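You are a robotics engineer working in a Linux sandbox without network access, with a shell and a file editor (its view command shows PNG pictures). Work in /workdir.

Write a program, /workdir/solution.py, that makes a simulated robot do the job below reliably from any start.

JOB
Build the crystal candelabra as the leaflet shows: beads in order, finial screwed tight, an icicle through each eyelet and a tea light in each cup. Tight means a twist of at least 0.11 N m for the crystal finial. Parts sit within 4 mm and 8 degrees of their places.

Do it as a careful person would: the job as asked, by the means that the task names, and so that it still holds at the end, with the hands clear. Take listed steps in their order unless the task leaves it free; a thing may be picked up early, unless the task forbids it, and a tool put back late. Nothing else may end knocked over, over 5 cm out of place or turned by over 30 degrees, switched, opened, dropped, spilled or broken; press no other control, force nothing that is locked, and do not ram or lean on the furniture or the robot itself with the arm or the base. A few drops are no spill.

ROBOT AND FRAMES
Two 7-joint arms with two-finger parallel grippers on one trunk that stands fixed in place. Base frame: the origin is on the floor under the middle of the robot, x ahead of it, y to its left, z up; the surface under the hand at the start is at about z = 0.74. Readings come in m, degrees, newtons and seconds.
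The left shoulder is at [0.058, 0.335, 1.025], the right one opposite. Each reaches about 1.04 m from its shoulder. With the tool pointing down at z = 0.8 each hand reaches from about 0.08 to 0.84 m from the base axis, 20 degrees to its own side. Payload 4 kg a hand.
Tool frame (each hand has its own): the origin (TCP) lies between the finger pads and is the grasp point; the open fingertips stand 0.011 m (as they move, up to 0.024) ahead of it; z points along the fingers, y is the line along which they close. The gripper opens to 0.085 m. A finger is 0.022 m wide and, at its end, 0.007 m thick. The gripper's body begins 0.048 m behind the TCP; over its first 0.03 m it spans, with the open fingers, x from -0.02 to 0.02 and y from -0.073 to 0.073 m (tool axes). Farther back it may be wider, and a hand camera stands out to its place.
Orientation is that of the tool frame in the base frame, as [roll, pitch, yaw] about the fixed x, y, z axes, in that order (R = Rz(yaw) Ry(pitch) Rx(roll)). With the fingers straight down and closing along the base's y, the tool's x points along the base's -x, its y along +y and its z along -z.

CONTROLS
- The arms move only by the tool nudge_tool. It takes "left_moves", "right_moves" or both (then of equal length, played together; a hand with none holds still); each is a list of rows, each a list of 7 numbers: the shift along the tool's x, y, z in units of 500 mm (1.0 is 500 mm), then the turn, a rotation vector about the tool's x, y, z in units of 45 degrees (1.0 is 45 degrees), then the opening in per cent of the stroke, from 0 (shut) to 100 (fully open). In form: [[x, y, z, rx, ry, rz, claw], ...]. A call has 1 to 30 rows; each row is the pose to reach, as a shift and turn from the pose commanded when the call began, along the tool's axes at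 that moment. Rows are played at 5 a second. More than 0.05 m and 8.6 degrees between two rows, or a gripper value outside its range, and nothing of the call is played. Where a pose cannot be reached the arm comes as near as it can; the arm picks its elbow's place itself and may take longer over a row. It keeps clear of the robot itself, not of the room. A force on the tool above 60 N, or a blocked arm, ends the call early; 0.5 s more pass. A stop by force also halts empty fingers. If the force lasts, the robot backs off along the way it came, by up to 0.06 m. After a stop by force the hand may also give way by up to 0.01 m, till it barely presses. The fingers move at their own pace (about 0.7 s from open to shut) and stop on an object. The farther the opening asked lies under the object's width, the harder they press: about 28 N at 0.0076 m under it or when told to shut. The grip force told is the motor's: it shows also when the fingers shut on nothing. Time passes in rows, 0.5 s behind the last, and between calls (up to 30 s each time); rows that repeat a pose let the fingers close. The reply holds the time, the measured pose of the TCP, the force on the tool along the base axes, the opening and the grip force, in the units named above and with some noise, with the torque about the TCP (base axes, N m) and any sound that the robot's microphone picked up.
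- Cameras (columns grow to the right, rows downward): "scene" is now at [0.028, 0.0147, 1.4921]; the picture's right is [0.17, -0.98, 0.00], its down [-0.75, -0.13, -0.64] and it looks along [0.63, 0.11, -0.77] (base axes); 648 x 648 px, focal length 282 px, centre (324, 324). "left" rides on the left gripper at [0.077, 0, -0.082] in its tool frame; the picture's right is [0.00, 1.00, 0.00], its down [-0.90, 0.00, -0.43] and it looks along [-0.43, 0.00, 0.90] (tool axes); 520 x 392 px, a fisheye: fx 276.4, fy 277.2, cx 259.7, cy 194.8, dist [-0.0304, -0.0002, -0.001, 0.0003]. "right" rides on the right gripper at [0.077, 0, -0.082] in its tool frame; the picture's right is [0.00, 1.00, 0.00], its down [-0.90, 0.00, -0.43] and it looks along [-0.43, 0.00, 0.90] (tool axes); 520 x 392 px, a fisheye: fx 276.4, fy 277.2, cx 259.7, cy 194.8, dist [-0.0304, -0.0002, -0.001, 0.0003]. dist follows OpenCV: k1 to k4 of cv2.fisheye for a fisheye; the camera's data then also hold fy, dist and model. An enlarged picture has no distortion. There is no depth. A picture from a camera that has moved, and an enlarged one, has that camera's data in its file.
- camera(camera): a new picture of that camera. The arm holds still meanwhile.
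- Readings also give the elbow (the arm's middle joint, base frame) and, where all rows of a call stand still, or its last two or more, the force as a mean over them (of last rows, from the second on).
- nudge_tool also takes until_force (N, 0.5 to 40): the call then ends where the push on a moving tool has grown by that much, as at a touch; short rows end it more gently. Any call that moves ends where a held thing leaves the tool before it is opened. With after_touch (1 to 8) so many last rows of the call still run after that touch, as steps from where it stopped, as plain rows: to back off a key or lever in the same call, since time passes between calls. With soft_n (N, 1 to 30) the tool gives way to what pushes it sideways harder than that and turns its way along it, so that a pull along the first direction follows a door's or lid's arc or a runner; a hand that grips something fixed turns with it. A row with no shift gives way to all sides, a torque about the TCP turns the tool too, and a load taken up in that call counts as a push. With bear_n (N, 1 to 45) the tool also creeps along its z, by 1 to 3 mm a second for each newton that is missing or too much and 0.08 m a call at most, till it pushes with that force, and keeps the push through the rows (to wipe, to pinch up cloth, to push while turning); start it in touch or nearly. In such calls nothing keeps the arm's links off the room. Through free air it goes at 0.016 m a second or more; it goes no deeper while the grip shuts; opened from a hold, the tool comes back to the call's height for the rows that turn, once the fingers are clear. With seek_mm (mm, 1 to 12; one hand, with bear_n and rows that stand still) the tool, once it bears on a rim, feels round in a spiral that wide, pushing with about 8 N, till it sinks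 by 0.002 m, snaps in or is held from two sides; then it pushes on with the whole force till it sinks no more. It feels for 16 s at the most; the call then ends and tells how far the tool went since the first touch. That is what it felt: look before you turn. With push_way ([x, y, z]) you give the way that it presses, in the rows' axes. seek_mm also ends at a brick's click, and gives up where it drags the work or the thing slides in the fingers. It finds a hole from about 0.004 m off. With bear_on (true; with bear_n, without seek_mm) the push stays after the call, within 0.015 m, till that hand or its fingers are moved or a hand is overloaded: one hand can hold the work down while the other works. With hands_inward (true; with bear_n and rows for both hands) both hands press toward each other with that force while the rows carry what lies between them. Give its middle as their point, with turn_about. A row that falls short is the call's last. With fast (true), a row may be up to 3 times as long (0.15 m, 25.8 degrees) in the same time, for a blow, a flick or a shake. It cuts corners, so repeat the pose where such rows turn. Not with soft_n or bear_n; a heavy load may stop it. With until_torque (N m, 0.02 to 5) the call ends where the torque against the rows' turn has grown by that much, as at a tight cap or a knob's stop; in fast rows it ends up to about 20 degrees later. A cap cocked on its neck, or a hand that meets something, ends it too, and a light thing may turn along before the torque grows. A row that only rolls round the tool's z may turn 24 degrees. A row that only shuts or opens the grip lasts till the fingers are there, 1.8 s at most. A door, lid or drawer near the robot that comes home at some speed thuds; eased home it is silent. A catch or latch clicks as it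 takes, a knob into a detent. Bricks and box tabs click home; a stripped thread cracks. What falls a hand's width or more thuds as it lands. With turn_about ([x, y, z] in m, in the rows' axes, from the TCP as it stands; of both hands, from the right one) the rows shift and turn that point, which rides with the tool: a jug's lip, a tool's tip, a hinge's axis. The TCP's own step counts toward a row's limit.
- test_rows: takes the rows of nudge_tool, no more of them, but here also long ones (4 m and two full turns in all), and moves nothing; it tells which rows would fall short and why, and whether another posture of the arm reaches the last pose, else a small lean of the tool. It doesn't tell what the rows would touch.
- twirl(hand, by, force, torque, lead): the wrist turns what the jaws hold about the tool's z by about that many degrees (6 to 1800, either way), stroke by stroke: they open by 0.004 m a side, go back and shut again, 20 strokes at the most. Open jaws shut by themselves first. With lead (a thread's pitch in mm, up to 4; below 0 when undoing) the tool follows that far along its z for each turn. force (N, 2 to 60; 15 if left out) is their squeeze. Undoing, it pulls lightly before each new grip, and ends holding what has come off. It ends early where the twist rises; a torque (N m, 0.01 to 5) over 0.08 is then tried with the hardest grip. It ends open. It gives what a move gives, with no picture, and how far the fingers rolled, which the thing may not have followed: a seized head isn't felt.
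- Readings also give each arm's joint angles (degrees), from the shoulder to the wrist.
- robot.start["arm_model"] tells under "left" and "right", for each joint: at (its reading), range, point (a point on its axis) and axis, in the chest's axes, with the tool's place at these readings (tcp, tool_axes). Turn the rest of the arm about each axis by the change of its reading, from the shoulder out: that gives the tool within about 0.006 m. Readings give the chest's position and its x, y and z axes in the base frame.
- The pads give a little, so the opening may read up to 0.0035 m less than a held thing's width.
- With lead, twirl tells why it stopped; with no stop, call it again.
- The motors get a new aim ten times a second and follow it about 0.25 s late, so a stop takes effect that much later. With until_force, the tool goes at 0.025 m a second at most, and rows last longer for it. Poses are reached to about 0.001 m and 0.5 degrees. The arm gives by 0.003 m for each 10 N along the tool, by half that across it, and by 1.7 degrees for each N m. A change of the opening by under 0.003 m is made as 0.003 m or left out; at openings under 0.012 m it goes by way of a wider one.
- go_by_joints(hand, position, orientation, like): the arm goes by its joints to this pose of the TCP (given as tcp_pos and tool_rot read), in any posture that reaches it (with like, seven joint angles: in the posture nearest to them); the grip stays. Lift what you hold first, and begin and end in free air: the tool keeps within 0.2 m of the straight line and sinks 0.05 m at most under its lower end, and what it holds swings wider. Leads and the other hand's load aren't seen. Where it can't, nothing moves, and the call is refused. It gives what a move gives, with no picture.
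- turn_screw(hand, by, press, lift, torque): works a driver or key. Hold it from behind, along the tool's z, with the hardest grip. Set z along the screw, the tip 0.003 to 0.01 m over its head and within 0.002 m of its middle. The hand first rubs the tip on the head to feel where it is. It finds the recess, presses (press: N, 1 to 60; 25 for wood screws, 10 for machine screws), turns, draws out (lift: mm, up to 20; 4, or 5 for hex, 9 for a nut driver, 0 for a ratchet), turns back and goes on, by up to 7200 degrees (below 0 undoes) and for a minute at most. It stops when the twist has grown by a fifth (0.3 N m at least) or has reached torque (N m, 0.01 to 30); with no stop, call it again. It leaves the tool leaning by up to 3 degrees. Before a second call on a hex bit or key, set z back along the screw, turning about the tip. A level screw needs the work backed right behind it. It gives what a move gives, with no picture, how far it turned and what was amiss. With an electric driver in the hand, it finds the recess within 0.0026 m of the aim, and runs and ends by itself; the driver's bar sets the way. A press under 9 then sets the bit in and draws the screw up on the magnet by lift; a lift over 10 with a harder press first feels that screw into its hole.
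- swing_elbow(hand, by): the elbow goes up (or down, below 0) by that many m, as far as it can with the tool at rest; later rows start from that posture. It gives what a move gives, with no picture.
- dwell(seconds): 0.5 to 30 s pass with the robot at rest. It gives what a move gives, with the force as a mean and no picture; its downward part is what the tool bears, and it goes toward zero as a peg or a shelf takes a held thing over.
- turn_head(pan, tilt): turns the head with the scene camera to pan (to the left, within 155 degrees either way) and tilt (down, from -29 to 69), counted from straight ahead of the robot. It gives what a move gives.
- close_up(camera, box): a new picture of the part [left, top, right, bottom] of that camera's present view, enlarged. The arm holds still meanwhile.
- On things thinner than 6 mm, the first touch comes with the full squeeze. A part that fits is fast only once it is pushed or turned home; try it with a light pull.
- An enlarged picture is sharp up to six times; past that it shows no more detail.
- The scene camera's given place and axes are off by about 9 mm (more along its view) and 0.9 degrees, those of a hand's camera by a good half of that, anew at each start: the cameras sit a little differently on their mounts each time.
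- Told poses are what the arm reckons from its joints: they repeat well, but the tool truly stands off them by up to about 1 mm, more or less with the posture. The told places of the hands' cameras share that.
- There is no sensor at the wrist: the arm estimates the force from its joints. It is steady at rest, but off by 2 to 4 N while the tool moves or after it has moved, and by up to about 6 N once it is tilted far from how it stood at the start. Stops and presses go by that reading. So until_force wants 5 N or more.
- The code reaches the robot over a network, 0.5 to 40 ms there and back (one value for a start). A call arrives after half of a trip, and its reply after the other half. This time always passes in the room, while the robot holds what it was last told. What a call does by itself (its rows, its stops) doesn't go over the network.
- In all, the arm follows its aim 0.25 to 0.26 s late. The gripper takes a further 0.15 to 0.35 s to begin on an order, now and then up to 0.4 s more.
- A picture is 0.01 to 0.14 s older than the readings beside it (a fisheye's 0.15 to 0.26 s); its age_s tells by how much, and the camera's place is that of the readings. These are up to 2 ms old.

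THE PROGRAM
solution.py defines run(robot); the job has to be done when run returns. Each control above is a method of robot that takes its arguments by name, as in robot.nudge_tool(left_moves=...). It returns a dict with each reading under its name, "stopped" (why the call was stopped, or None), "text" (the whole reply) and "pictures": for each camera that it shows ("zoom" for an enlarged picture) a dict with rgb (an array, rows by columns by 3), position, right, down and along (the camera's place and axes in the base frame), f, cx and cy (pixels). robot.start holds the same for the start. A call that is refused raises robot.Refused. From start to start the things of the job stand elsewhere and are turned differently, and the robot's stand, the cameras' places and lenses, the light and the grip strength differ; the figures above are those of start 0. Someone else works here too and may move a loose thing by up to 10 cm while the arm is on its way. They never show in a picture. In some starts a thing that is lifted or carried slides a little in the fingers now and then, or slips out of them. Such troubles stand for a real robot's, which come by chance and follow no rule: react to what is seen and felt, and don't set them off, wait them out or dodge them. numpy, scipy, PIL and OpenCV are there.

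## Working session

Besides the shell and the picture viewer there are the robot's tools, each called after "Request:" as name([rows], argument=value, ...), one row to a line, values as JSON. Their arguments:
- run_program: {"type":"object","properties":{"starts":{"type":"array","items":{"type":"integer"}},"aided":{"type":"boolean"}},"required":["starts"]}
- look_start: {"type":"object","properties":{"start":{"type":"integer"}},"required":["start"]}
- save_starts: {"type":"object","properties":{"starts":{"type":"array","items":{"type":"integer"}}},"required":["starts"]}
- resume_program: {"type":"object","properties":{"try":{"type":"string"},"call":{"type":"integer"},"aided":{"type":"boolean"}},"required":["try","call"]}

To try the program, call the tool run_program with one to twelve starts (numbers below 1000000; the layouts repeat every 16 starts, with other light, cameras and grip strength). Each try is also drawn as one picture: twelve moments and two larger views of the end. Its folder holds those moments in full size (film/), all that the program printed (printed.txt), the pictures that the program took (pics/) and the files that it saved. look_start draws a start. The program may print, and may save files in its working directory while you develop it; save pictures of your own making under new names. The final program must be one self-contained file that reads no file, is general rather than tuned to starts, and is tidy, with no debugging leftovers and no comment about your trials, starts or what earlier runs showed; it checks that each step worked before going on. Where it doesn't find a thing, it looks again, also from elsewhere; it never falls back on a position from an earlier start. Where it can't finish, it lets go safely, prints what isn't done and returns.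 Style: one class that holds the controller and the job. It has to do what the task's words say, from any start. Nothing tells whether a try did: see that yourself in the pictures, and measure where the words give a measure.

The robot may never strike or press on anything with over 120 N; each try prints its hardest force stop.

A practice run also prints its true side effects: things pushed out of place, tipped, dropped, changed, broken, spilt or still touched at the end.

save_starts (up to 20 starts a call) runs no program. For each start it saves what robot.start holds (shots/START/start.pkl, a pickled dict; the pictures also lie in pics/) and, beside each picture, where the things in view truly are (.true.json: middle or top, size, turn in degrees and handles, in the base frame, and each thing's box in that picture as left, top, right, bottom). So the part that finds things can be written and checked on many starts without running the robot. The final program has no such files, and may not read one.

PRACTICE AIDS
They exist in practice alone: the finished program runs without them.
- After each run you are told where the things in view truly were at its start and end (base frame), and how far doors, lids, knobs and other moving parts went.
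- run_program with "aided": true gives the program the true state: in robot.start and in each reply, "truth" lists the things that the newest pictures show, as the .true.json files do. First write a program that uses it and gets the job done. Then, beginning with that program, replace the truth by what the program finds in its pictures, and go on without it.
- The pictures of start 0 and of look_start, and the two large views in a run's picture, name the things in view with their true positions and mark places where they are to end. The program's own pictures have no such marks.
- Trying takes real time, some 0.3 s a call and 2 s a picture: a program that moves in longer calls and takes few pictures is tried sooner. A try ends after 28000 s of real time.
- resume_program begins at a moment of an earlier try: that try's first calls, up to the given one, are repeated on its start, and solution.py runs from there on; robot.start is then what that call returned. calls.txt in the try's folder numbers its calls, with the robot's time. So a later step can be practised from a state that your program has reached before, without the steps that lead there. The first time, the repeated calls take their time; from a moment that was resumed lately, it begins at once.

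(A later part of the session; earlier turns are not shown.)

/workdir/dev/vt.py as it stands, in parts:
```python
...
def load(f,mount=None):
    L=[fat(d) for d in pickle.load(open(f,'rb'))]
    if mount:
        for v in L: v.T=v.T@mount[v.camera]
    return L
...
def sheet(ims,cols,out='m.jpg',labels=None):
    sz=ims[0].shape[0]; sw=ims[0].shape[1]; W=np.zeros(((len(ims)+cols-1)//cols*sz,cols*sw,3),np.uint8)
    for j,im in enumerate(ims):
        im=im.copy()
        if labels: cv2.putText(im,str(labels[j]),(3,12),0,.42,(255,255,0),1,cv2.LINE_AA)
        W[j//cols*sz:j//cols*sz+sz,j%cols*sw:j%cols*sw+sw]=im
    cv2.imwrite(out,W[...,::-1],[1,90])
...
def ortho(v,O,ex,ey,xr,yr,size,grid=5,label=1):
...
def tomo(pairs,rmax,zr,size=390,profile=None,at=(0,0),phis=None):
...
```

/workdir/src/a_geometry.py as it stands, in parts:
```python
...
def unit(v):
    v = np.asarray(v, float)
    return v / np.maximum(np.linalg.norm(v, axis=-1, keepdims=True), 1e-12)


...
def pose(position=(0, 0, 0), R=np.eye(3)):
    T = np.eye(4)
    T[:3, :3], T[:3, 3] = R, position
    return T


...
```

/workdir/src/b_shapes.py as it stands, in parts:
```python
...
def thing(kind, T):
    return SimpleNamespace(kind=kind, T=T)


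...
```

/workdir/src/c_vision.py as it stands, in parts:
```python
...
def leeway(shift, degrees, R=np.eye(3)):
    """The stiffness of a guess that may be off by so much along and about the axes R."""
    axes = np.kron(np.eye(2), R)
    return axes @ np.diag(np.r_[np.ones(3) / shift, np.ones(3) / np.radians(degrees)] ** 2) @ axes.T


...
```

```bash
cd /workdir && cat src/e_control.py; cat dev/build.sh dev/devbot.py dev/exp.py
```

```text
# --------------------------------------------------------------------------- job

WALL = -0.54
# Survey stations: the camera's place on the mat (away from the robot, toward the hand's
# own side), the way it faces (degrees toward that side) and the tool's lean.
STATIONS = [(-0.10, 0.20, 50, 12), (-0.03, -0.04, 90, 0), (-0.03, 0.13, 90, 0), (-0.03, 0.28, 90, 5),
            (0.11, 0.28, 180, -8), (0.11, 0.08, 200, -12), (-0.03, 0.22, 270, 10)]


class Candelabra:
    """The controller of the two arms and the job that it does with them."""

    def __init__(self, robot):
        self.robot = robot
        self.state = dict(robot.start)
        self.lens = dict(robot.start["pictures"])
        self.opening = {hand: STROKE for hand in SIDE}
        self.mount = {hand: np.eye(4) for hand in SIDE}
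        self.calibrated = set()
        self.held = {hand: None for hand in SIDE}
        self.things = []
        self.mat = None

    # ---- controls

    def call(self, name, **arguments):
        reply = getattr(self.robot, name)(**arguments)
        self.state.update(reply)
        return reply

    def tool(self, hand):
        R = Rotation.from_euler("xyz", self.state[hand + "_tool_rot"], degrees=True).as_matrix()
        return pose(self.state[hand + "_tcp_pos"], R)

    def width(self, hand):
        return round(float(np.clip(self.state[hand + "_grip_width"], 0, STROKE)), 3)

    def play(self, hand, poses, **options):
        """Runs the hand through poses; tells why it stopped early, if it did."""
        while poses:
            origin, rows = inverse(self.tool(hand)), []
            for T in poses[:24]:
                step = origin @ T
                rows.append([*(step[:3, 3] / 0.5).tolist(), *(np.degrees(turn_vector(step[:3, :3])) / 45).tolist(),
                             100 * self.opening[hand] / STROKE])
            stopped = self.call("nudge_tool", **{hand + "_moves": rows}, **options)["stopped"]
            if stopped:
                return stopped
            poses = poses[24:]
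            if poses and not self.is_at(hand, origin=inverse(origin) @ step, within=(8 * MM, 1.4)):
                return "fell short"
        return None

    def is_at(self, hand, origin, within):
        off = inverse(origin) @ self.tool(hand)
        return np.linalg.norm(off[:3, 3]) < within[0] and np.degrees(np.linalg.norm(turn_vector(off[:3, :3]))) < within[1]

    def set_opening(self, hand, width):
        self.opening[hand] = float(np.clip(width, 0, STROKE))
        self.play(hand, [self.tool(hand)] * 3)

    # ---- room to move

    def floor(self, points):
        """The height of the mat or the table under points."""
        on_mat = (np.abs(apply(inverse(self.mat), points)[..., :2]) < MAT + 2 * MM).all(-1)
        return np.where(on_mat, MAT_TOP, TABLE_TOP)

    def wall_gap(self, points):
        return apply(inverse(self.mat), points)[..., 1] - WALL

    def obstacles(self, without=()):
        clouds = [apply(item.T, shape(item.kind).cloud) for item in self.things
                  if not any(item is other for other in without)]
        return np.vstack([np.zeros((1, 3)), *clouds])

    def body(self, hand):
        """The hand with what it holds, as boxes in the tool frame."""
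        boxes, held = hand_boxes(self.width(hand)), self.held[hand]
        if held is None:
            return boxes
        cloud = apply(held.grip, shape(held.kind).cloud)
        return np.concatenate([boxes, [[cloud.min(0), cloud.max(0)]]])

    def room(self, T, boxes, cloud):
        """The least gap between boxes on the tool and the things, the table or the wall."""
        corners = apply(T, box_corners(boxes))
        gap = min(0.1, (corners[:, 2] - self.floor(corners)).min(), self.wall_gap(corners).min())
        local = apply(inverse(T), cloud)
        local = local[((local > boxes[:, 0].min(0) - 0.04) & (local < boxes[:, 1].max(0) + 0.04)).all(1)]
        return min(gap, box_gaps(local, boxes).min()) if len(local) else gap

    def wrist_follows(self, hand, path):
        """Whether the last joint stays in its range along a path from where the hand is."""
        joint = np.unwrap(posture(hand, np.array([self.tool(hand), *path])).joints[6], period=360)
        joint += 360 * round((self.state[hand + "_joint angles"][6] - joint[0]) / 360)
        return abs(joint[-1]) < 168 and np.abs(joint).max() < max(172, abs(joint[0]) + 12)

    def raised(self, hand, T, height):
        """A pose above T, drawn to or from the shoulder as far as the arm needs."""
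        above = shifted(T, UP * max(0.0, height - T[2, 3]))
        inward = unit((shoulder(hand) - T[:3, 3]) * [1, 1, 0])
        options = np.array([shifted(above, inward * d) for d in either_way(0.2, 0.01)])
        return options[np.argmax(np.minimum(ease(hand, options), min(1.0, ease(hand, T))))]

    def route(self, hand, goal, margin=0.02):
        """The lowest clear path to a pose that the arm can follow."""
        start, boxes, cloud = self.tool(hand), self.body(hand), self.obstacles()
        ends = [(T[:3, 3], self.room(T, boxes, cloud)) for T in (start, goal)]
        limit = min(0.0, ease(hand, start), ease(hand, goal)) - 3
        shortest = wrap(tilt_and_yaw(goal[:3, :3])[1] - tilt_and_yaw(start[:3, :3])[1])
        best = (-1.0, None)
        for height, level in product([0, *np.arange(0.84, 1.13, 0.04)], (False, True)):
            if 0 < height < min(start[2, 3], goal[2, 3]):
                continue
            tops = [pose(T[:3, 3], tool_turn(tilt_and_yaw(T[:3, :3])[1])) if level else T for T in (start, goal)]
            first, last = (self.raised(hand, T, height) for T in tops)
            for wind in (shortest, shortest - 360 * np.sign(shortest)):
                legs = [(start, first, None), (first, last, wind), (last, goal, None)]
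                legs = [leg for leg in legs if leg[2] is not None or not np.allclose(leg[0], leg[1])]
                fine = [T for a, b, w in legs for T in glide(a, b, 0.012, w)]
                if ease(hand, np.array(fine)).min() < limit or not self.wrist_follows(hand, fine):
                    continue
                spare = min(self.room(T, boxes, cloud)
                            - min(margin, *(gap - MM + 0.1 * np.linalg.norm(T[:3, 3] - p) for p, gap in ends))
                            for T in fine)
                if spare > best[0]:
                    best = (spare, [T for a, b, w in legs for T in [*glide(a, b, 0.035, w), b]])
                if spare >= 0:
                    return best[1]
        if best[0] < -margin / 2:
            raise Trouble(f"no clear way for the {hand} hand")
        return best[1]

    def travel(self, hand, goal):
        if self.is_at(hand, goal, (0.5 * MM, 0.3)):
            return
        path = self.route(hand, goal)
        while path:
            self.mind_elbow(hand)
            count = 8 if self.wall_gap(self.state[hand + "_elbow"]) < 0.2 else 22
            count += 3 * (len(path) <= count + 3)
            part, path = path[:count], path[count:]
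            stopped = self.play(hand, part)
            if stopped or not self.is_at(hand, part[-1], (8 * MM, 3)):
                raise Trouble(f"the {hand} hand did not arrive ({stopped})")

    def mind_elbow(self, hand):
        """In free air, brings a strayed elbow back up and away from the wall."""
        T, elbow = self.tool(hand), np.array(self.state[hand + "_elbow"])
        wanted = posture(hand, T)
        strayed = (np.linalg.norm(elbow - wanted.elbow) > 0.08
                   or self.wall_gap(elbow) < min(0.11, self.wall_gap(wanted.elbow) - 0.025))
        if (strayed and wanted.ahead > 0.02 and abs(wanted.joints[6] - self.state[hand + "_joint angles"][6]) < 60
                and abs(wanted.joints[6]) < 170 and self.room(T, self.body(hand), self.obstacles()) > 0.04):
            with suppress(self.robot.Refused):
                self.call("go_by_joints", hand=hand, position=self.state[hand + "_tcp_pos"],
                          orientation=self.state[hand + "_tool_rot"], like=[float(joint) for joint in wanted.joints])

    def park(self, hand):
        """Takes a hand out of the other's way."""
        place = apply(self.mat, [0, 0.34 * SIDE[hand], 0])
        place = [shoulder(hand)[0] + 0.42, place[1], 1.05]
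        options = np.array([pose(place, tool_turn(azimuth)) for azimuth in range(0, 360, 15)])
        joint = np.clip(self.state[hand + "_joint angles"][6], -110, 110)
        self.travel(hand, options[np.argmin(np.abs(posture(hand, options).joints[6] - joint))])

    # ---- cameras

    def view_of(self, camera, picture):
        return SimpleNamespace(rgb=picture["rgb"], f=picture["f"], centre=np.array([picture["cx"], picture["cy"]]) - 0.5,
                               T=told_pose(picture) @ self.mount.get(camera, np.eye(4)), blurred={}, camera=camera,
                               hands=[(self.tool(hand), self.width(hand)) for hand in SIDE])

    def zoom(self, camera, box):
        reply = self.call("close_up", camera=camera, box=[int(round(side)) for side in box])
        return self.view_of(camera, reply["pictures"]["zoom"])

    def eye(self, hand, T=None):
        return (self.tool(hand) if T is None else T) @ CAMERA @ self.mount[hand]

    def look(self, hand, point, radius):
        """An enlarged picture of the space within radius of a point."""
        local = apply(inverse(self.eye(hand)), point)
        centre = fisheye_pixels(self.lens[hand], local)
        half = np.clip(self.lens[hand]["f"] * radius / np.linalg.norm(local), 44, 180)
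        centre = np.clip(centre, half, np.array(self.lens[hand]["rgb"].shape[1::-1]) - half)
        return self.zoom(hand, [*(centre - half), *(centre + half)])

    def rest(self):
        self.call("dwell", seconds=0.5)

    def find_mat(self):
        for pan, tilt in [(None, None), (0, 55), (20, 55), (-20, 55), (0, 40)]:
            if pan is not None:
                self.call("turn_head", pan=pan, tilt=tilt)
            self.mat = mat_in(self.view_of("scene", self.call("camera", camera="scene")["pictures"]["scene"]))
            if self.mat is not None:
                return
        raise Trouble("the mat was not found")

    def station(self, hand, away, aside, azimuth, lean):
        """A tool pose that holds the camera high over a place of the mat, or as near as is easy."""
        side = SIDE[hand]
        for change, inward in product(either_way(30, 15), either_way(0.24, 0.02)):
            R = tool_turn(heading(self.mat) + side * azimuth + change, lean)
            T = pose(apply(self.mat, [away - inward, side * aside, 0.39]) - R @ CAMERA[:3, 3], R)
            if (ease(hand, T) > 2 and abs(posture(hand, T).joints[6]) < 145
                    and self.room(T, self.body(hand), self.obstacles()) > 0.03):
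                return T
        return None

    def scan(self, hand):
        """Pictures of the table from the hand's stations, a list for each; the first scan calibrates."""
        stations, wide = [], []
        for place in STATIONS:
            T = self.station(hand, *place)
            if T is None:
                continue
            self.travel(hand, T)
            self.rest()
            if hand not in self.calibrated:
                wide.append(self.call("camera", camera=hand)["pictures"][hand])
            tiles = []
            for column, row in product((140, 260, 380), (65, 185)):
                eye = self.eye(hand)
                ray = eye[:3, :3] @ fisheye_rays(self.lens[hand], np.array([[column, row]]))[0]
                spot = apply(inverse(self.mat), eye[:3, 3] + ray * (MAT_TOP - eye[2, 3]) / ray[2])
                if -0.24 < spot[0] < 0.42 and -0.68 < spot[1] < 0.68:
                    tiles.append(self.zoom(hand, [column - 65, row - 65, column + 65, row + 65]))
            stations.append(tiles)
        if wide:
            self.mount[hand], agreeing = mounting_error(wide)
            if agreeing < 150:
                raise Trouble(f"the {hand} camera could not be calibrated")
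            self.calibrated.add(hand)
            for view in (view for tiles in stations for view in tiles):
                view.T = view.T @ self.mount[hand]
        self.park(hand)
        return stations
#!/bin/bash
cd /workdir; cat src/*.py > dev/core.py
import pickle,time,numpy as np,cv2,traceback
import core
from core import *
np.set_printoptions(suppress=True,precision=4,linewidth=200)
def slim(v):
    d=dict(vars(v)); d['blurred']={}; d['rgb']=cv2.imencode('.png',v.rgb)[1]; return d
def fat(d):
    d=dict(d); d['rgb']=cv2.imdecode(d['rgb'],cv2.IMREAD_COLOR); d['blurred']={}; return SimpleNamespace(**d)
class Dev(Candelabra):
    def __init__(s,robot):
        super().__init__(robot); s.n=0; s.trace=[]; s.logf=open('log.txt','w'); s.t0=time.time()
    def log(s,*a):
        print(f'[{s.n} {s.state["time_s"]:.0f}s]',*a,file=s.logf,flush=True)
    def call(s,name,**k):
        s.n+=1
        r=super().call(name,**k)
        s.trace.append((s.n,name,k,{a:b for a,b in r.items() if a not in('pictures','text')}))
        if r.get('stopped'): s.log('STOP',name,r['stopped'])
        return r
    def dump(s): pickle.dump(s.trace,open('trace.pkl','wb'))
from devbot import *
W=dict(foot=.048,bead=.0325,spacer=.0276,ball=.0428,cup=.0452,light=.0372,icicle=.0148,crown=.022,finial=.025)
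class X(Dev):
    def __init__(s,robot):
        super().__init__(robot); s.pics=[]
        for h in SIDE: s.opening[h]=s.width(h)
    def snap(s,tag,hand,p,r):
        s.rest(); v=s.look(hand,np.array(p),r); d=slim(v); d['tag']=tag; s.pics.append(d); return v
    def dump(s):
        super().dump(); pickle.dump(s.pics,open('pics.pkl','wb'))
    def go(s,hand,T,step=0.035,**o):
        st=s.play(hand,glide(s.tool(hand),T,step)+[T],**o); s.log('go',hand,s.tool(hand)[:3,3],s.state[hand+'_force'],s.state[hand+'_torque'],st,s.state.get('sound')); return st
    def over(s,hand,T,z=1.02):
        c=s.tool(hand)
        if c[2,3]<z: s.go(hand,shifted(c,UP*(z-c[2,3])))
        s.travel(hand,shifted(T,UP*(z-T[2,3])))
    def pick(s,hand,kind,p,az,tip,z=1.0,squeeze=.005):
        """p = bottom centre"""
        w=W[kind]; T=pose(np.array(p)+UP*(tip+fingertip(w)),tool_turn(az))
        s.opening[hand]=w+.016
        s.over(hand,T,z); s.go(hand,shifted(T,UP*.06)); s.snap(kind+' above',hand,np.array(p)+UP*.01,.04)
        s.go(hand,T,.015,until_force=8); s.snap(kind+' at',hand,np.array(p)+UP*.01,.035)
        s.set_opening(hand,w-squeeze); s.log('grip',s.width(hand),s.state[hand+'_gripper_force'])
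        G=inverse(s.tool(hand))@pose(p)
        s.go(hand,shifted(T,UP*.08)); s.snap(kind+' held',hand,(s.tool(hand)@G)[:3,3]+UP*.01,.035)
        return G
    def say(s,r):
        t=r['text']; s.log([l for l in t.split('\n') if 'sound' in l.lower() or 'heard' in l.lower() or 'thud' in l or 'click' in l])
```

```bash
cd /workdir && cat solution.py; cat dev/vt.py dev/t5.py dev/t10.py dev/t8.py dev/t12.py; ls runs runs/010_start11 runs/014_start0; cat runs/010_start11/log.txt | head -60
```

```text
import sys,os,time
sys.path.insert(0,'/workdir/dev')
from exp import *
def run(robot):
    c=X(robot)
    try:
        c.mount=pickle.load(open('/workdir/dev/mounts.pkl','rb'))[0]
        c.find_mat(); c.park('right'); c.park('left')
        c.things=[thing('base',pose((.586,.063,.748)))]
        cr=pose((.614,.319,.748),about_z(2))
        def views(h,targets,azs,slants,d):
            for az in azs:
              for sl in slants:
                for tag,p,r in targets:
                    p=np.array(p); lean=max(0,sl-35); R=tool_turn(az,lean)
                    T=pose(p+d*(about_z(az+180)@about_y(sl)@UP)-R@CAMERA[:3,3],R)
                    lead=apply(T,box_corners(hand_boxes(.085)))
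                    if ease(h,T)<0 or abs(posture(h,T).joints[6])>160 or lead[:,2].min()<.835 or c.room(T,c.body(h),c.obstacles())<.015 or apply(inverse(c.mat),lead)[:,0].max()>.2: c.log('skip',tag,az,sl); continue
                    try: c.travel(h,T)
                    except Trouble as e: c.log(e); continue
                    c.snap(tag,h,p,r)
                    if tag=='hub':
                        for t2,q in (('socket',(-.076,0,.007)),('eyelet',(-.054,-.054,.005))): c.snap(t2,h,apply(cr,q),.02)
        views('left',[('hub',(.614,.319,.757),.025),('light',(.471,.258,.767),.03),('icicle',(.555,.175,.80),.06)],[0,90,180,270],[15,50],.24)
        c.park('left')
        L=pickle.load(open('/workdir/runs/003_start0/log.pkl','rb'))
        views('right',[('finial',(.587,-.049,.76),.04),('cup',(.569,-.111,.77),.03),('ball',(.729,-.246,.767),.03),('bead',(.432,-.057,.762),.025),('spacer',(.411,.073,.753),.02)],[-90,-160,130],[15,50],.24)
        views('right',[('rod',(.586,.063,.92),.02)],[-90,-135,90,135],[20,70],.2)
        views('right',[('plate',(.586,.063,.76),.085)],[-90,90,-30],[45],.33)
    finally: c.dump()
import sys,os; sys.path.insert(0,'/workdir/dev')
from devbot import *
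def load(f,mount=None):
    L=[fat(d) for d in pickle.load(open(f,'rb'))]
    if mount:
        for v in L: v.T=v.T@mount[v.camera]
    return L
def draw(v,items,others=(),size=None,crop=None,col=(255,0,0)):
    k=2; im=cv2.resize(v.rgb,None,fx=k,fy=k,interpolation=cv2.INTER_CUBIC)
    for it in items:
        p,a=seen_outline(it,v,[o for o in others if o is not it])
        for q in project(v,p): cv2.circle(im,(int(round((q[0]+.5)*k*16-8)),int(round((q[1]+.5)*k*16-8))),26,col,-1,cv2.LINE_AA,4)
    if crop is not None:
        c=(project(v,crop[0])+.5)*k; r=v.f*crop[1]/np.linalg.norm(crop[0]-v.T[:3,3])*k
        im=cv2.warpAffine(im,np.array([[size/2/r,0,size/2-c[0]*size/2/r],[0,size/2/r,size/2-c[1]*size/2/r]]),(size,size),flags=cv2.INTER_LINEAR)
    return im if size is None else cv2.resize(im,(size,size),interpolation=cv2.INTER_AREA)
def sheet(ims,cols,out='m.jpg',labels=None):
    sz=ims[0].shape[0]; sw=ims[0].shape[1]; W=np.zeros(((len(ims)+cols-1)//cols*sz,cols*sw,3),np.uint8)
    for j,im in enumerate(ims):
        im=im.copy()
        if labels: cv2.putText(im,str(labels[j]),(3,12),0,.42,(255,255,0),1,cv2.LINE_AA)
        W[j//cols*sz:j//cols*sz+sz,j%cols*sw:j%cols*sw+sw]=im
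    cv2.imwrite(out,W[...,::-1],[1,90])
def tilt(it): return angle(it.T[:3,2],UP)
MOUNT=pickle.load(open('/workdir/dev/mounts.pkl','rb'))
def old(run,s=0):
    out=[]
    for e in pickle.load(open(f'/workdir/runs/{run}_start{s}/log.pkl','rb')):
        p=e['pic']; P=e['pose']
        v=SimpleNamespace(rgb=p['rgb'],f=p['f'],centre=np.array([p['cx'],p['cy']])-.5,T=told_pose(p)@MOUNT[s][e['hand']],blurred={},camera=e['hand'],hands=[],tag=e['tag'],pose=P,w=e['w'])
        out.append(v)
    return out
def ortho(v,O,ex,ey,xr,yr,size,grid=5,label=1):
    res=max(xr[1]-xr[0],yr[1]-yr[0])/size
    xs=xr[0]+(np.arange(size)+.5)*res; ys=yr[1]-(np.arange(size)+.5)*res
    X=O+(xs[None,:,None]*ex+ys[:,None,None]*ey)*MM
    im=cv2.remap(v.rgb,project(v,X).astype('f4'),None,cv2.INTER_CUBIC); o=im.copy()
    for g in np.arange(np.ceil(xr[0]/grid),xs[-1]/grid):
        c=int((g*grid-xr[0])/res); cv2.line(o,(c,0),(c,size),(255,0,0) if g==0 else (0,160,255),1)
        if g%label==0: cv2.putText(im,f'{g*grid:.0f}',(c-6,10),0,0.36,(255,0,0))
    for g in np.arange(np.ceil(ys[-1]/grid),yr[1]/grid):
        c=int((yr[1]-g*grid)/res); cv2.line(o,(0,c),(size,c),(255,0,0) if g==0 else (0,160,255),1)
        if g%label==0: cv2.putText(im,f'{g*grid:.0f}',(0,c),0,0.36,(255,0,0))
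    return cv2.addWeighted(im,0.75,o,0.25,0)
def tomo(pairs,rmax,zr,size=390,profile=None,at=(0,0),phis=None):
    res=max(rmax,zr[1]-zr[0])/size
    n=size//2; rs=(np.arange(n)+.5)*res*2; zs=zr[1]-(np.arange(n)+.5)*res*2
    acc=np.zeros((n,n)); cnt=0
    for v,T in pairs:
        g=cv2.GaussianBlur(np.sqrt(v.rgb.astype('f4')+8),(0,0),1.0); gx=cv2.Sobel(g,-1,1,0); gy=cv2.Sobel(g,-1,0,1)
        for ph in np.linspace(0,2*np.pi,60,endpoint=False):
            e=np.array([np.cos(ph),np.sin(ph),0]); t=np.array([-e[1],e[0],0])
            P=apply(T,(rs[None,:,None]*e+zs[:,None,None]*UP+[*at,0])*MM); q=project(v,P).astype('f4')
            c=P[n//2,n//4]; d=project(v,c+T[:3,:3]@t*MM)-project(v,c); w=np.linalg.norm(d); d/=w
            s=np.linalg.norm(cv2.remap(gx,q,None,1)*(-d[1])+cv2.remap(gy,q,None,1)*d[0],axis=-1)
            acc+=s/(s+2); cnt+=1
    acc/=cnt; im=cv2.applyColorMap(np.uint8(255*np.clip((acc-np.percentile(acc,20))/(acc.max()-np.percentile(acc,20)),0,1)),cv2.COLORMAP_INFERNO)[...,::-1]
    im=cv2.resize(np.ascontiguousarray(im),(size,size),interpolation=cv2.INTER_CUBIC); o=im.copy(); grid=2 if res*size<30 else 5
    for g in np.arange(0,res*size,grid): c=int(g/res); cv2.line(o,(c,0),(c,size),(0,200,255)); cv2.putText(im,f'{g:.0f}',(c-5,size-3),0,.36,(0,255,255))
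    for g in np.arange(np.ceil(zs[-1]/grid)*grid,zr[1],grid): c=int((zr[1]-g)/res); cv2.line(o,(0,c),(size,c),(0,200,255)); cv2.putText(im,f'{g:.0f}',(size-22,c),0,.36,(0,255,255))
    im=cv2.addWeighted(im,.8,o,.2,0)
    if profile is not None: cv2.polylines(im,[np.int32([[p[0]/res,(zr[1]-p[1])/res] for p in profile])],True,(0,255,0),1,cv2.LINE_AA)
    return im
def flat_fit(kind,T,vs,slack=2*MM,z=True):
    f=thing(kind,T)
    for k in range(2):
        f=fit(f,vs,slack=slack,upright=True,finest=.3*MM)
        if z: f.T[2,3]=T[2,3]
        slack=MM
    return f
from vt import *
def scan(run,s):
    D=pickle.load(open(f'/workdir/runs/{run}_start{s}/scan.pkl','rb'))
    return [[fat(v) for v in t] for h in D['st'] for t in D['st'][h]],D['mat'],D
if __name__=='__main__':
    S,mat,D=scan('007',0)
    xs,ys=np.arange(-.62,.62,.0008),np.arange(-.3,.3,.0008)
    F=mat@pose(R=np.array([[0,-1,0],[-1,0,0],[0,0,-1.]]).T)
    best=np.full((len(ys),len(xs)),9.); im=np.zeros((len(ys),len(xs),3)); cnt=np.zeros(best.shape)
    G=apply(F,np.stack([*np.meshgrid(xs,ys),np.zeros(best.shape)],-1))
    for t in S:
        any_=np.zeros(best.shape,bool)
        for v in t:
            rgb,ok=top_view(v,F,xs,ys); d=np.linalg.norm((G-v.T[:3,3])[...,:2],axis=-1); m=ok&(d<best); im[m]=rgb[m]; best[m]=d[m]; any_|=ok; v.blurred={}
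        cnt+=any_
    im=im.astype('u1'); cv2.imwrite('m.jpg',im[...,::-1],[1,88]); 
from vt import *
from t5 import scan
import json
NAME={'silver stem foot':'foot','teal crystal bead':'bead','rhinestone spacer':'spacer','clear crystal ball':'ball','candelabra crown':'crown','candelabra base':'base','crystal peg cup':'cup','gold tea light':'light','teal icicle':'icicle'}
def truth(s): return [(NAME[t['name']],np.array(t['centre']),t['tilt']) for t in json.load(open(f'/workdir/shots/{s%16}/pics/000_scene.true.json'))['things']]
COUNT=dict(foot=1,spacer=2,bead=2,ball=1,cup=4,light=4,finial=1,crown=1,base=1); COUNT.update({'icicle rack':1,'cup rack':1})
if __name__=='__main__':
  for run,s in [('007',0),('012',11),('012',8)]:
    S,mat,D=scan(run,s); V=[v for t in S for v in t]; t=time.time()
    xs,ys=np.arange(-.26,.3,CELL),np.arange(-.56,.6,CELL); L=edge_layers(V,mat,xs,ys); print('layers',time.time()-t); TR=truth(s)
    for kind,n in COUNT.items():
        t=time.time(); G=guesses(L,mat,xs,ys,kind,RESTS[kind],n+4); o=[]
        for sc,g in G:
            k,c,ti=min(TR,key=lambda q:np.linalg.norm((q[1]-middle(g))[:2])); d=np.linalg.norm((c-middle(g))[:2])
            o.append(f"{sc:.2f}{'*' if k==kind and d<.008 else ':'+k if d<.03 else '?'}"+(f'{tilt(g):.0f}/{ti}' if k==kind and d<.008 and (ti or tilt(g)) else ''))
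        print(kind,'%.1fs'%(time.time()-t),' '.join(o))
from vt import *
from t5 import scan
import glob,json
from PIL import Image
def pic(f):
    d=json.load(open(f[:-4]+'.json')); d={k:(np.array(v) if isinstance(v,list) else v) for k,v in d.items()}; d['rgb']=np.array(Image.open(f).convert('RGB')); return d
def cloud(run,s,hand,mount):
    P=[pic(f) for f in sorted(glob.glob(f'runs/{run}_start{s}/pics/*_{hand}.png'))]; P=[p for p in P if 'dist' in p]
    sift,m=cv2.SIFT_create(1500,contrastThreshold=.02),cv2.BFMatcher(); F=[]
    for p in P:
        k,d=sift.detectAndCompute(cv2.resize(cv2.cvtColor(p['rgb'],cv2.COLOR_RGB2GRAY),None,fx=2,fy=2,interpolation=2),None)
        T=told_pose(p)@mount; F.append((T[:3,3],fisheye_rays(p,np.array([a.pt for a in k])/2-.375)@T[:3,:3].T,d))
    out=[]
    for A,B in combinations(F,2):
        for a,b in m.knnMatch(A[2],B[2],k=2):
            if a.distance<.75*b.distance:
                u,w=A[1][a.queryIdx],B[1][a.trainIdx]; t=np.linalg.lstsq(np.c_[u,-w],B[0]-A[0],rcond=None)[0]; X,Y=A[0]+t[0]*u,B[0]+t[1]*w
                if np.linalg.norm(X-Y)<.0007 and angle(u,w)>10 and t.min()>.1: out.append(X)
    return np.array(out),P
if __name__=='__main__':
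  ims=[]
  for run,s in [('007',0),('012',10),('012',11),('012',1),('012',4),('012',6),('012',8)]:
    S,mat,D=scan(run,s); X=np.vstack([cloud(run,s,h,D['mount'][h])[0] for h in SIDE]); L=apply(inverse(mat),X)
    K=X[(L[:,0]>.18)&(L[:,0]<.45)&(abs(L[:,1]+.05)<.3)&(L[:,2]>.01)&(L[:,2]<.35)]
    f=least_squares(lambda q:(K[:,0]-q[0]-q[1]*K[:,1]-q[2]*(K[:,2]-.74))/.001,[.8,0,.3],loss='cauchy').x
    n=unit([1,-f[1],-f[2]]); ey=unit(np.cross(UP,n)); ez=np.cross(n,ey); O=np.array([f[0]+f[1]*mat[1,3],mat[1,3],.74])
    print(s,len(K),'lean',np.degrees(np.arcsin(-n[2])).round(1),'yaw',round(np.degrees(np.arctan2(n[1],n[0]))-heading(mat),1),'x',apply(inverse(mat),O).round(3),'z',K[:,2].max().round(2))
    sc=pic(sorted(glob.glob(f'runs/{run}_start{s}/pics/*scene.png'))[1]); v=SimpleNamespace(rgb=sc['rgb'],f=sc['f'],centre=np.array([sc['cx'],sc['cy']])-.5,T=told_pose(sc))
    ims.append(ortho(v,O,-ey,ez,(-250,350),(-100,500),390,50,2))
  sheet(ims,4)
from t10 import *
from t8 import pic
import glob
runs=[('007',0),('012',11),('012',8),('012',10),('012',1),('012',4),('012',6)]
for run,s in [runs[int(a)] for a in sys.argv[1:]]:
    S,mat,D=scan(run,s); V=[v for t in S for v in t]; t=time.time(); TR=truth(s)
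    X=np.vstack([mounting_error([p for p in map(pic,sorted(glob.glob(f'runs/{run}_start{s}/pics/*_{h}.png'))) if 'dist' in p])[1] for h in SIDE]); t1=time.time()
    mat=fit(thing('mat',mat),V,slack=12*MM,finest=1.5*MM,stiffness=leeway([.02,.02,1e-5],[.001,.001,5])).T
    lf=leaflet_in(X,mat); l2=fit(lf,V,slack=8*MM,finest=2*MM,stiffness=leeway([.002,.03,.002],[.1,.1,.5],lf.T[:3,:3])); t2=time.time()
    F=search(V,mat,COUNT,[lf]); o=[]
    for g in F:
        k,c,ti=min(TR,key=lambda q:np.linalg.norm((q[1]-middle(g))[:2])); d=np.linalg.norm((c-middle(g))[:2])
        o.append(f"{g.kind} {g.score*100:.0f}"+(f'[{tilt(g):.0f}/{ti} {d*1e3:.1f}]' if k==g.kind and d<.008 else f'(?{tilt(g):.0f} {np.round(middle(g),3)})' if 'rack' not in g.kind else ''))
    print(s,len(F),'t %.0f %.0f %.0f'%(t1-t,t2-t1,time.time()-t2),'leaf',len(X),(inverse(mat)@lf.T)[:2,3].round(3),(inverse(lf.T)@l2.T)[:3,3].round(3),round(l2.score,2),' '.join(o),flush=True)
runs:
002_start0
003_start0
004_start0
005_start0
006_start0
006_start11
007_start0
007_start11
008_start11
009_start11
010_start11
011_start1
011_start10
011_start11
011_start4
012_start1
012_start10
012_start11
012_start4
012_start6
012_start8
013_start0
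014_start0

runs/010_start11:
calls.txt
film
film.png
log.txt
pics
pics.pkl
printed.txt
solution.py
trace.pkl

runs/014_start0:
calls.txt
film
film.png
log.txt
pics
pics.pkl
printed.txt
solution.py
trace.pkl
[7 20s] go right [0.5649 0.0017 0.8306] [-0.2, 0.6, -0.7] [-0.11, -0.09, 0.06] None None
[10 24s] go right [0.5637 0.0002 0.7706] [-0.6, 0.8, -1.6] [-0.2, -0.04, 0.16] None None
[13 27s] grip 0.048 20.8
[14 28s] go right [0.5643 0.0008 0.8503] [1.0, 0.7, -1.0] [0.0, 0.12, -0.09] None None
[17 31s] go right [0.5642 0.0004 1.0006] [0.0, 0.0, -0.9] [-0.01, 0.13, 0.02] None None
[19 34s] go right [0.4652 0.0395 0.9596] [0.6, 0.8, -0.1] [-0.07, 0.26, 0.14] None None
[22 38s] go right [0.4647 0.0389 0.8865] [-1.3, -0.1, -0.8] [0.07, -0.21, 0.03] None None
[25 42s] time_s: 41.5 | left_tcp_pos: [0.4501, 0.3498, 1.05] | left_tool_rot: [179.9, 0.0, -89.8] | left_force: [0.4, 0.0, 1.5] | {}
[26 43s] go right [0.4649 0.0385 0.9898] [0.1, 0.9, -1.1] [-0.13, -0.03, -0.12] None None
[29 45s] go right [0.4649 0.0386 0.9996] [-0.1, 1.3, -2.0] [-0.11, -0.02, -0.02] None None
[31 50s] go right [ 0.4229 -0.1299  0.8381] [-0.4, 1.4, 1.0] [-0.31, 0.01, 0.18] None None
[34 54s] go right [ 0.4238 -0.1297  0.7778] [0.4, 1.0, 0.9] [-0.28, 0.11, 0.27] None None
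[37 57s] grip 0.034 25.5
[38 58s] go right [ 0.4243 -0.1285  0.8589] [1.4, 1.0, -0.4] [-0.26, 0.25, -0.01] None None
[41 61s] go right [ 0.4241 -0.128   1.0006] [1.0, 1.6, 0.1] [-0.29, 0.16, -0.05] None None
[43 64s] go right [0.4644 0.0387 0.9667] [0.3, 0.6, -1.1] [-0.14, 0.11, -0.06] None None
[46 69s] go right [0.4655 0.0387 0.8868] [0.9, 2.6, -0.2] [-0.32, 0.2, 0.15] None None
[49 72s] time_s: 71.8 | left_tcp_pos: [0.4501, 0.3498, 1.05] | left_tool_rot: [179.9, 0.0, -89.8] | left_force: [-0.1, 0.0, 0.6]  {}
[50 73s] go right [0.4644 0.0405 0.997 ] [0.5, 2.3, -1.0] [-0.38, 0.19, 0.07] None None
[53 75s] go right [0.4647 0.04   1.0003] [0.5, 0.3, -1.5] [-0.02, 0.2, -0.01] None None
[55 80s] go right [ 0.4675 -0.2665  0.8326] [0.4, 0.1, -0.1] [0.03, 0.17, 0.14] None None
[58 84s] go right [ 0.4682 -0.266   0.7732] [0.7, 0.5, 0.0] [-0.14, 0.18, 0.25] None None
[61 86s] grip 0.028 18.0
[62 88s] go right [ 0.4685 -0.2657  0.8535] [0.5, 1.4, -1.1] [-0.12, 0.04, 0.06] None None
[65 90s] go right [ 0.4686 -0.2654  1.0004] [0.1, -1.4, -1.0] [0.15, -0.01, -0.03] None None
[67 94s] go right [0.4665 0.0388 0.9623] [0.5, -0.4, 0.4] [-0.02, 0.04, 0.12] None None
[70 99s] go right [0.4652 0.0399 0.8867] [-0.4, 0.1, 1.2] [-0.25, 0.01, 0.14] None None
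[73 102s] time_s: 102.0 | left_tcp_pos: [0.4501, 0.3498, 1.05] | left_tool_rot: [179.9, 0.0, -89.8] | left_force: [-0.7, 0.1, 0.9] {}
[74 104s] go right [0.4654 0.0406 0.9927] [0.0, 0.6, -1.3] [-0.1, -0.04, -0.05] None None
[77 106s] go right [0.4653 0.04   1.0003] [1.6, 0.7, 0.0] [-0.19, 0.21, -0.07] None None
[79 110s] go right [ 0.5524 -0.2116  0.8407] [-0.3, -1.0, -0.8] [0.12, 0.0, -0.07] None None
[82 114s] go right [ 0.5513 -0.212   0.7813] [-0.2, 1.4, 0.2] [-0.3, 0.0, 0.05] None None
[85 117s] grip 0.044 21.1
[86 118s] go right [ 0.5527 -0.2119  0.861 ] [-0.5, 1.5, -0.9] [-0.27, 0.14, -0.04] None None
[89 121s] go right [ 0.5524 -0.2122  1.0007] [1.0, 0.2, -1.7] [-0.09, 0.25, 0.07] None None
[91 124s] go right [0.4643 0.039  0.9714] [0.3, 1.3, -1.6] [-0.33, 0.11, -0.03] None None
[94 130s] go right [0.4651 0.0399 0.8864] [-0.1, -0.4, 0.9] [-0.2, 0.04, 0.33] None None
[97 132s] time_s: 132.5 | left_tcp_pos: [0.45, 0.3498, 1.05] | left_tool_rot: [179.9, 0.0, -89.8] | left_force: [-1.2, 0.0, 0.7] | {}
[98 134s] go right [0.4638 0.0405 1.001 ] [-0.7, 0.9, -1.8] [-0.35, -0.04, 0.05] None None
```

View /workdir/start0/pics/000_scene.png

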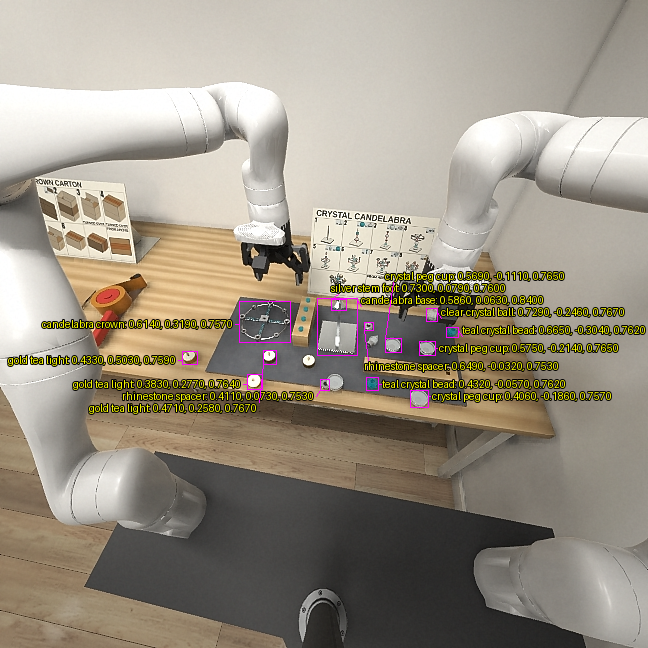

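```bash
cd /workdir && cat dev/pm.py; python - <<'E'
import pickle
L=pickle.load(open('runs/014_start0/pics.pkl','rb'))
print([(i,d['tag']) for i,d in enumerate(L)])
L=pickle.load(open('runs/010_start11/pics.pkl','rb'))
print([(i,d['tag']) for i,d in enumerate(L)])
E
ls pics | head; ls shots; cat shots/0/pics/000_scene.true.json | head -c 1200
```

```text
import sys,pickle,numpy as np,cv2
# pm.py pics.pkl out cols size [indices]
L=pickle.load(open(sys.argv[1],'rb')); out,cols,sz=sys.argv[2],int(sys.argv[3]),int(sys.argv[4]); idx=[int(a) for a in sys.argv[5:]] or range(len(L))
W=np.zeros(((len(idx)+cols-1)//cols*sz,cols*sz,3),np.uint8)
for j,i in enumerate(idx):
    im=cv2.resize(cv2.imdecode(L[i]['rgb'],1),(sz,sz),interpolation=cv2.INTER_AREA); cv2.putText(im,f"{i} {L[i].get('tag','')}",(3,12),0,.45,(255,0,0))
    W[j//cols*sz:j//cols*sz+sz,j%cols*sz:j%cols*sz+sz]=im
cv2.imwrite(out,W[...,::-1],[1,92])
[(0, 'icicle'), (1, 'hub'), (2, 'socket'), (3, 'eyelet'), (4, 'light'), (5, 'icicle'), (6, 'hub'), (7, 'socket'), (8, 'eyelet'), (9, 'light'), (10, 'icicle'), (11, 'hub'), (12, 'socket'), (13, 'eyelet'), (14, 'light'), (15, 'hub'), (16, 'socket'), (17, 'eyelet'), (18, 'light'), (19, 'icicle'), (20, 'light'), (21, 'hub'), (22, 'socket'), (23, 'eyelet'), (24, 'light'), (25, 'icicle'), (26, 'hub'), (27, 'socket'), (28, 'eyelet'), (29, 'light'), (30, 'icicle'), (31, 'finial'), (32, 'cup'), (33, 'bead'), (34, 'spacer'), (35, 'bead'), (36, 'finial'), (37, 'cup'), (38, 'bead'), (39, 'spacer'), (40, 'bead'), (41, 'finial'), (42, 'cup'), (43, 'bead'), (44, 'spacer'), (45, 'finial'), (46, 'cup'), (47, 'bead'), (48, 'rod'), (49, 'rod'), (50, 'plate'), (51, 'plate')]
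[(0, 'foot above'), (1, 'foot at'), (2, 'foot held'), (3, 'foot over rod'), (4, 'foot low'), (5, 'foot placed'), (6, 'bead above'), (7, 'bead at'), (8, 'bead held'), (9, 'bead over rod'), (10, 'bead low'), (11, 'bead placed'), (12, 'spacer above'), (13, 'spacer at'), (14, 'spacer held'), (15, 'spacer over rod'), (16, 'spacer low'), (17, 'spacer placed'), (18, 'ball above'), (19, 'ball at'), (20, 'ball held'), (21, 'ball over rod'), (22, 'ball low'), (23, 'ball placed')]
0
1
10
11
12
13
14
15
2
3
4
5
6
7
8
9
{"time_s": 0.0, "things": [{"name": "candelabra base", "centre": [0.586, 0.063, 0.84], "size": [0.116, 0.116, 0.183], "yaw": -88.0, "tilt": 0, "foot_top_z": [0.748, 0.931], "box": [317, 298, 357, 355]}, {"name": "silver stem foot", "centre": [0.73, 0.079, 0.76], "size": [0.048, 0.05, 0.026], "yaw": 65.0, "tilt": 18, "foot_top_z": [0.737, 0.783], "box": [331, 299, 346, 310]}, {"name": "teal crystal bead", "centre": [0.432, -0.057, 0.762], "size": [0.032, 0.034, 0.028], "yaw": -127.0, "tilt": 0, "foot_top_z": [0.748, 0.776], "box": [366, 377, 378, 390]}, {"name": "rhinestone spacer", "centre": [0.649, -0.032, 0.753], "size": [0.027, 0.028, 0.01], "yaw": 116.0, "tilt": 0, "foot_top_z": [0.748, 0.758], "box": [364, 322, 373, 330]}, {"name": "clear crystal ball", "centre": [0.729, -0.246, 0.767], "size": [0.042, 0.044, 0.038], "yaw": 61.0, "tilt": 0, "foot_top_z": [0.748, 0.786], "box": [426, 308, 437, 321]}, {"name": "rhinestone spacer", "centre": [0.411, 0.073, 0.753], "size": [0.027, 0.028, 0.01], "yaw": 153.0, "tilt": 0, "foot_top_z": [0.748, 0.758], "box": [320, 379, 329, 390]}, {"name": "candelabra crown", "centre": [0.614, 0.319, 0.757], "size": [0.175, 0.175, 0.018], "yaw": -88.
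```

```bash
cd /workdir && python dev/pm.py runs/014_start0/pics.pkl m.jpg 4 380 32 37 42 46 31 36 41 45 4 9 0 5 && python dev/pm.py runs/010_start11/pics.pkl m2.jpg 6 260 0 1 2 3 4 5 12 13 14 15 16 17 18 19 20 21 22 23
```

```text
(no output)
```

View /workdir/m.jpg

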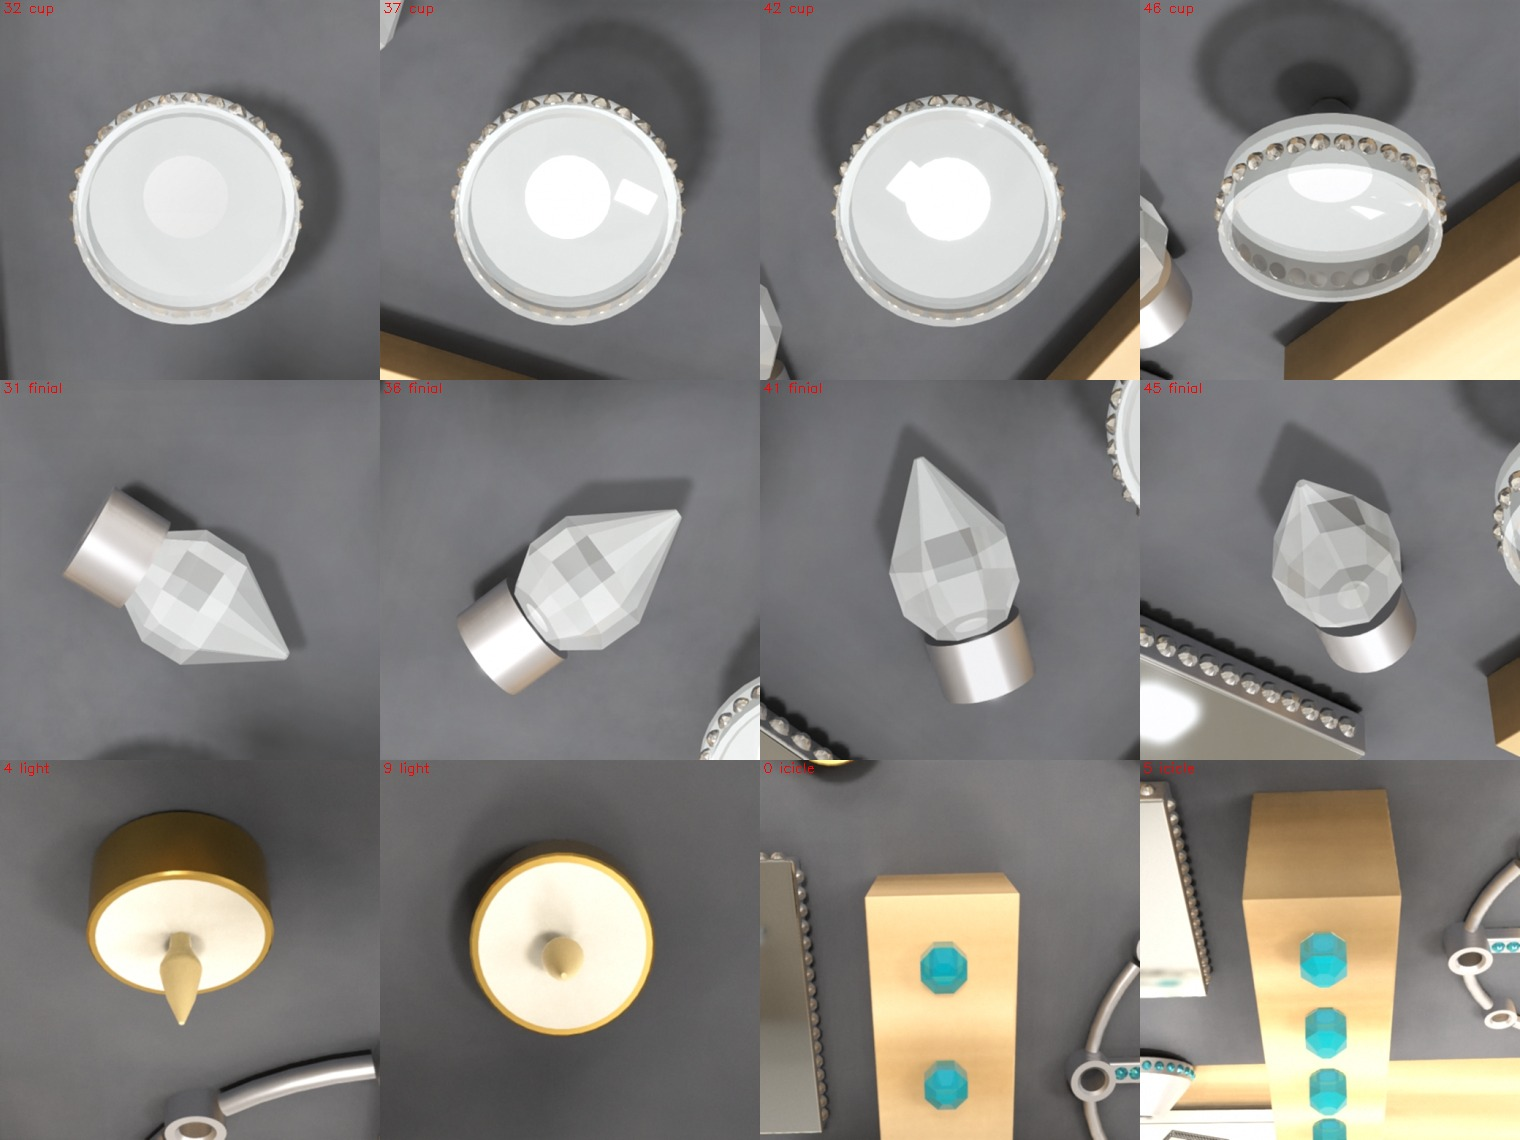

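View /workdir/m2.jpg

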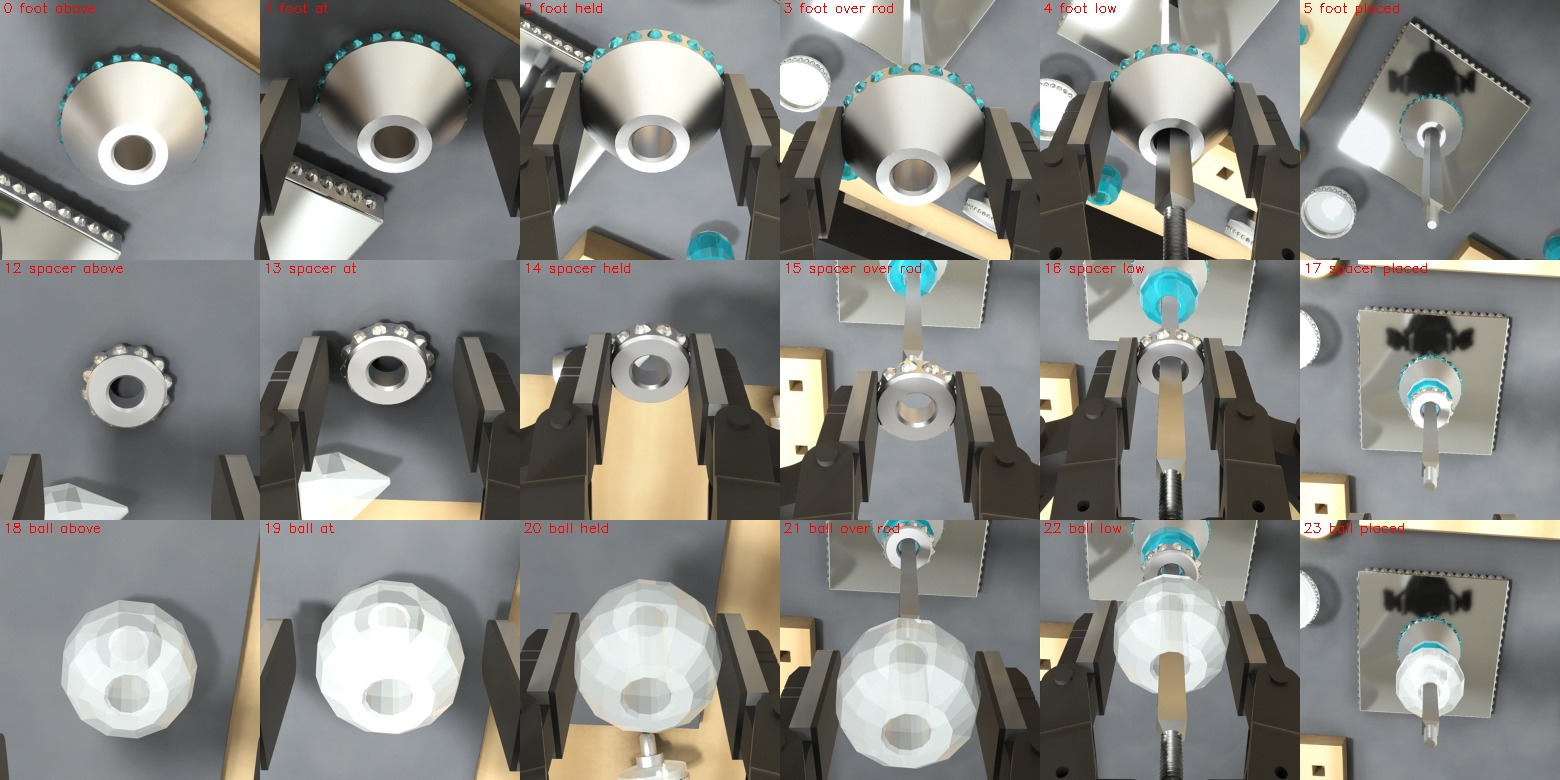

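```bash
cd /workdir && cat > dev/t13.py <<'E'
from vt import *
V=load('runs/014_start0/pics.pkl'); C=[V[i] for i in (32,37,42,46)]
c=thing('cup',pose((.569,-.111,.748)))
f=fit(c,C,slack=2*MM,stiffness=leeway([.01,.01,.0001],[.001,.001,1])); print(f.T[:3,3],f.score)
ims=[tomo([(v,f.T) for v in C],28,(12,40),600,PROFILES['cup']),tomo([(C[3],f.T)],28,(12,40),600)]
ex=unit(np.cross(UP,C[3].T[:3,3]-f.T[:3,3])); 
ims.append(ortho(C[3],f.T[:3,3]+unit((C[3].T[:3,3]-f.T[:3,3])*[1,1,0])*.0225,ex,UP,(-22,22),(0,44),600,2,2))
ims.append(ortho(C[3],f.T[:3,3]-unit((C[3].T[:3,3]-f.T[:3,3])*[1,1,0])*.0203,ex,UP,(-22,22),(0,44),600,2,2))
sheet(ims,2)
E
python dev/t13.py
```

```text
[ 0.5684 -0.1113  0.748 ] 0.5734580549522597
```

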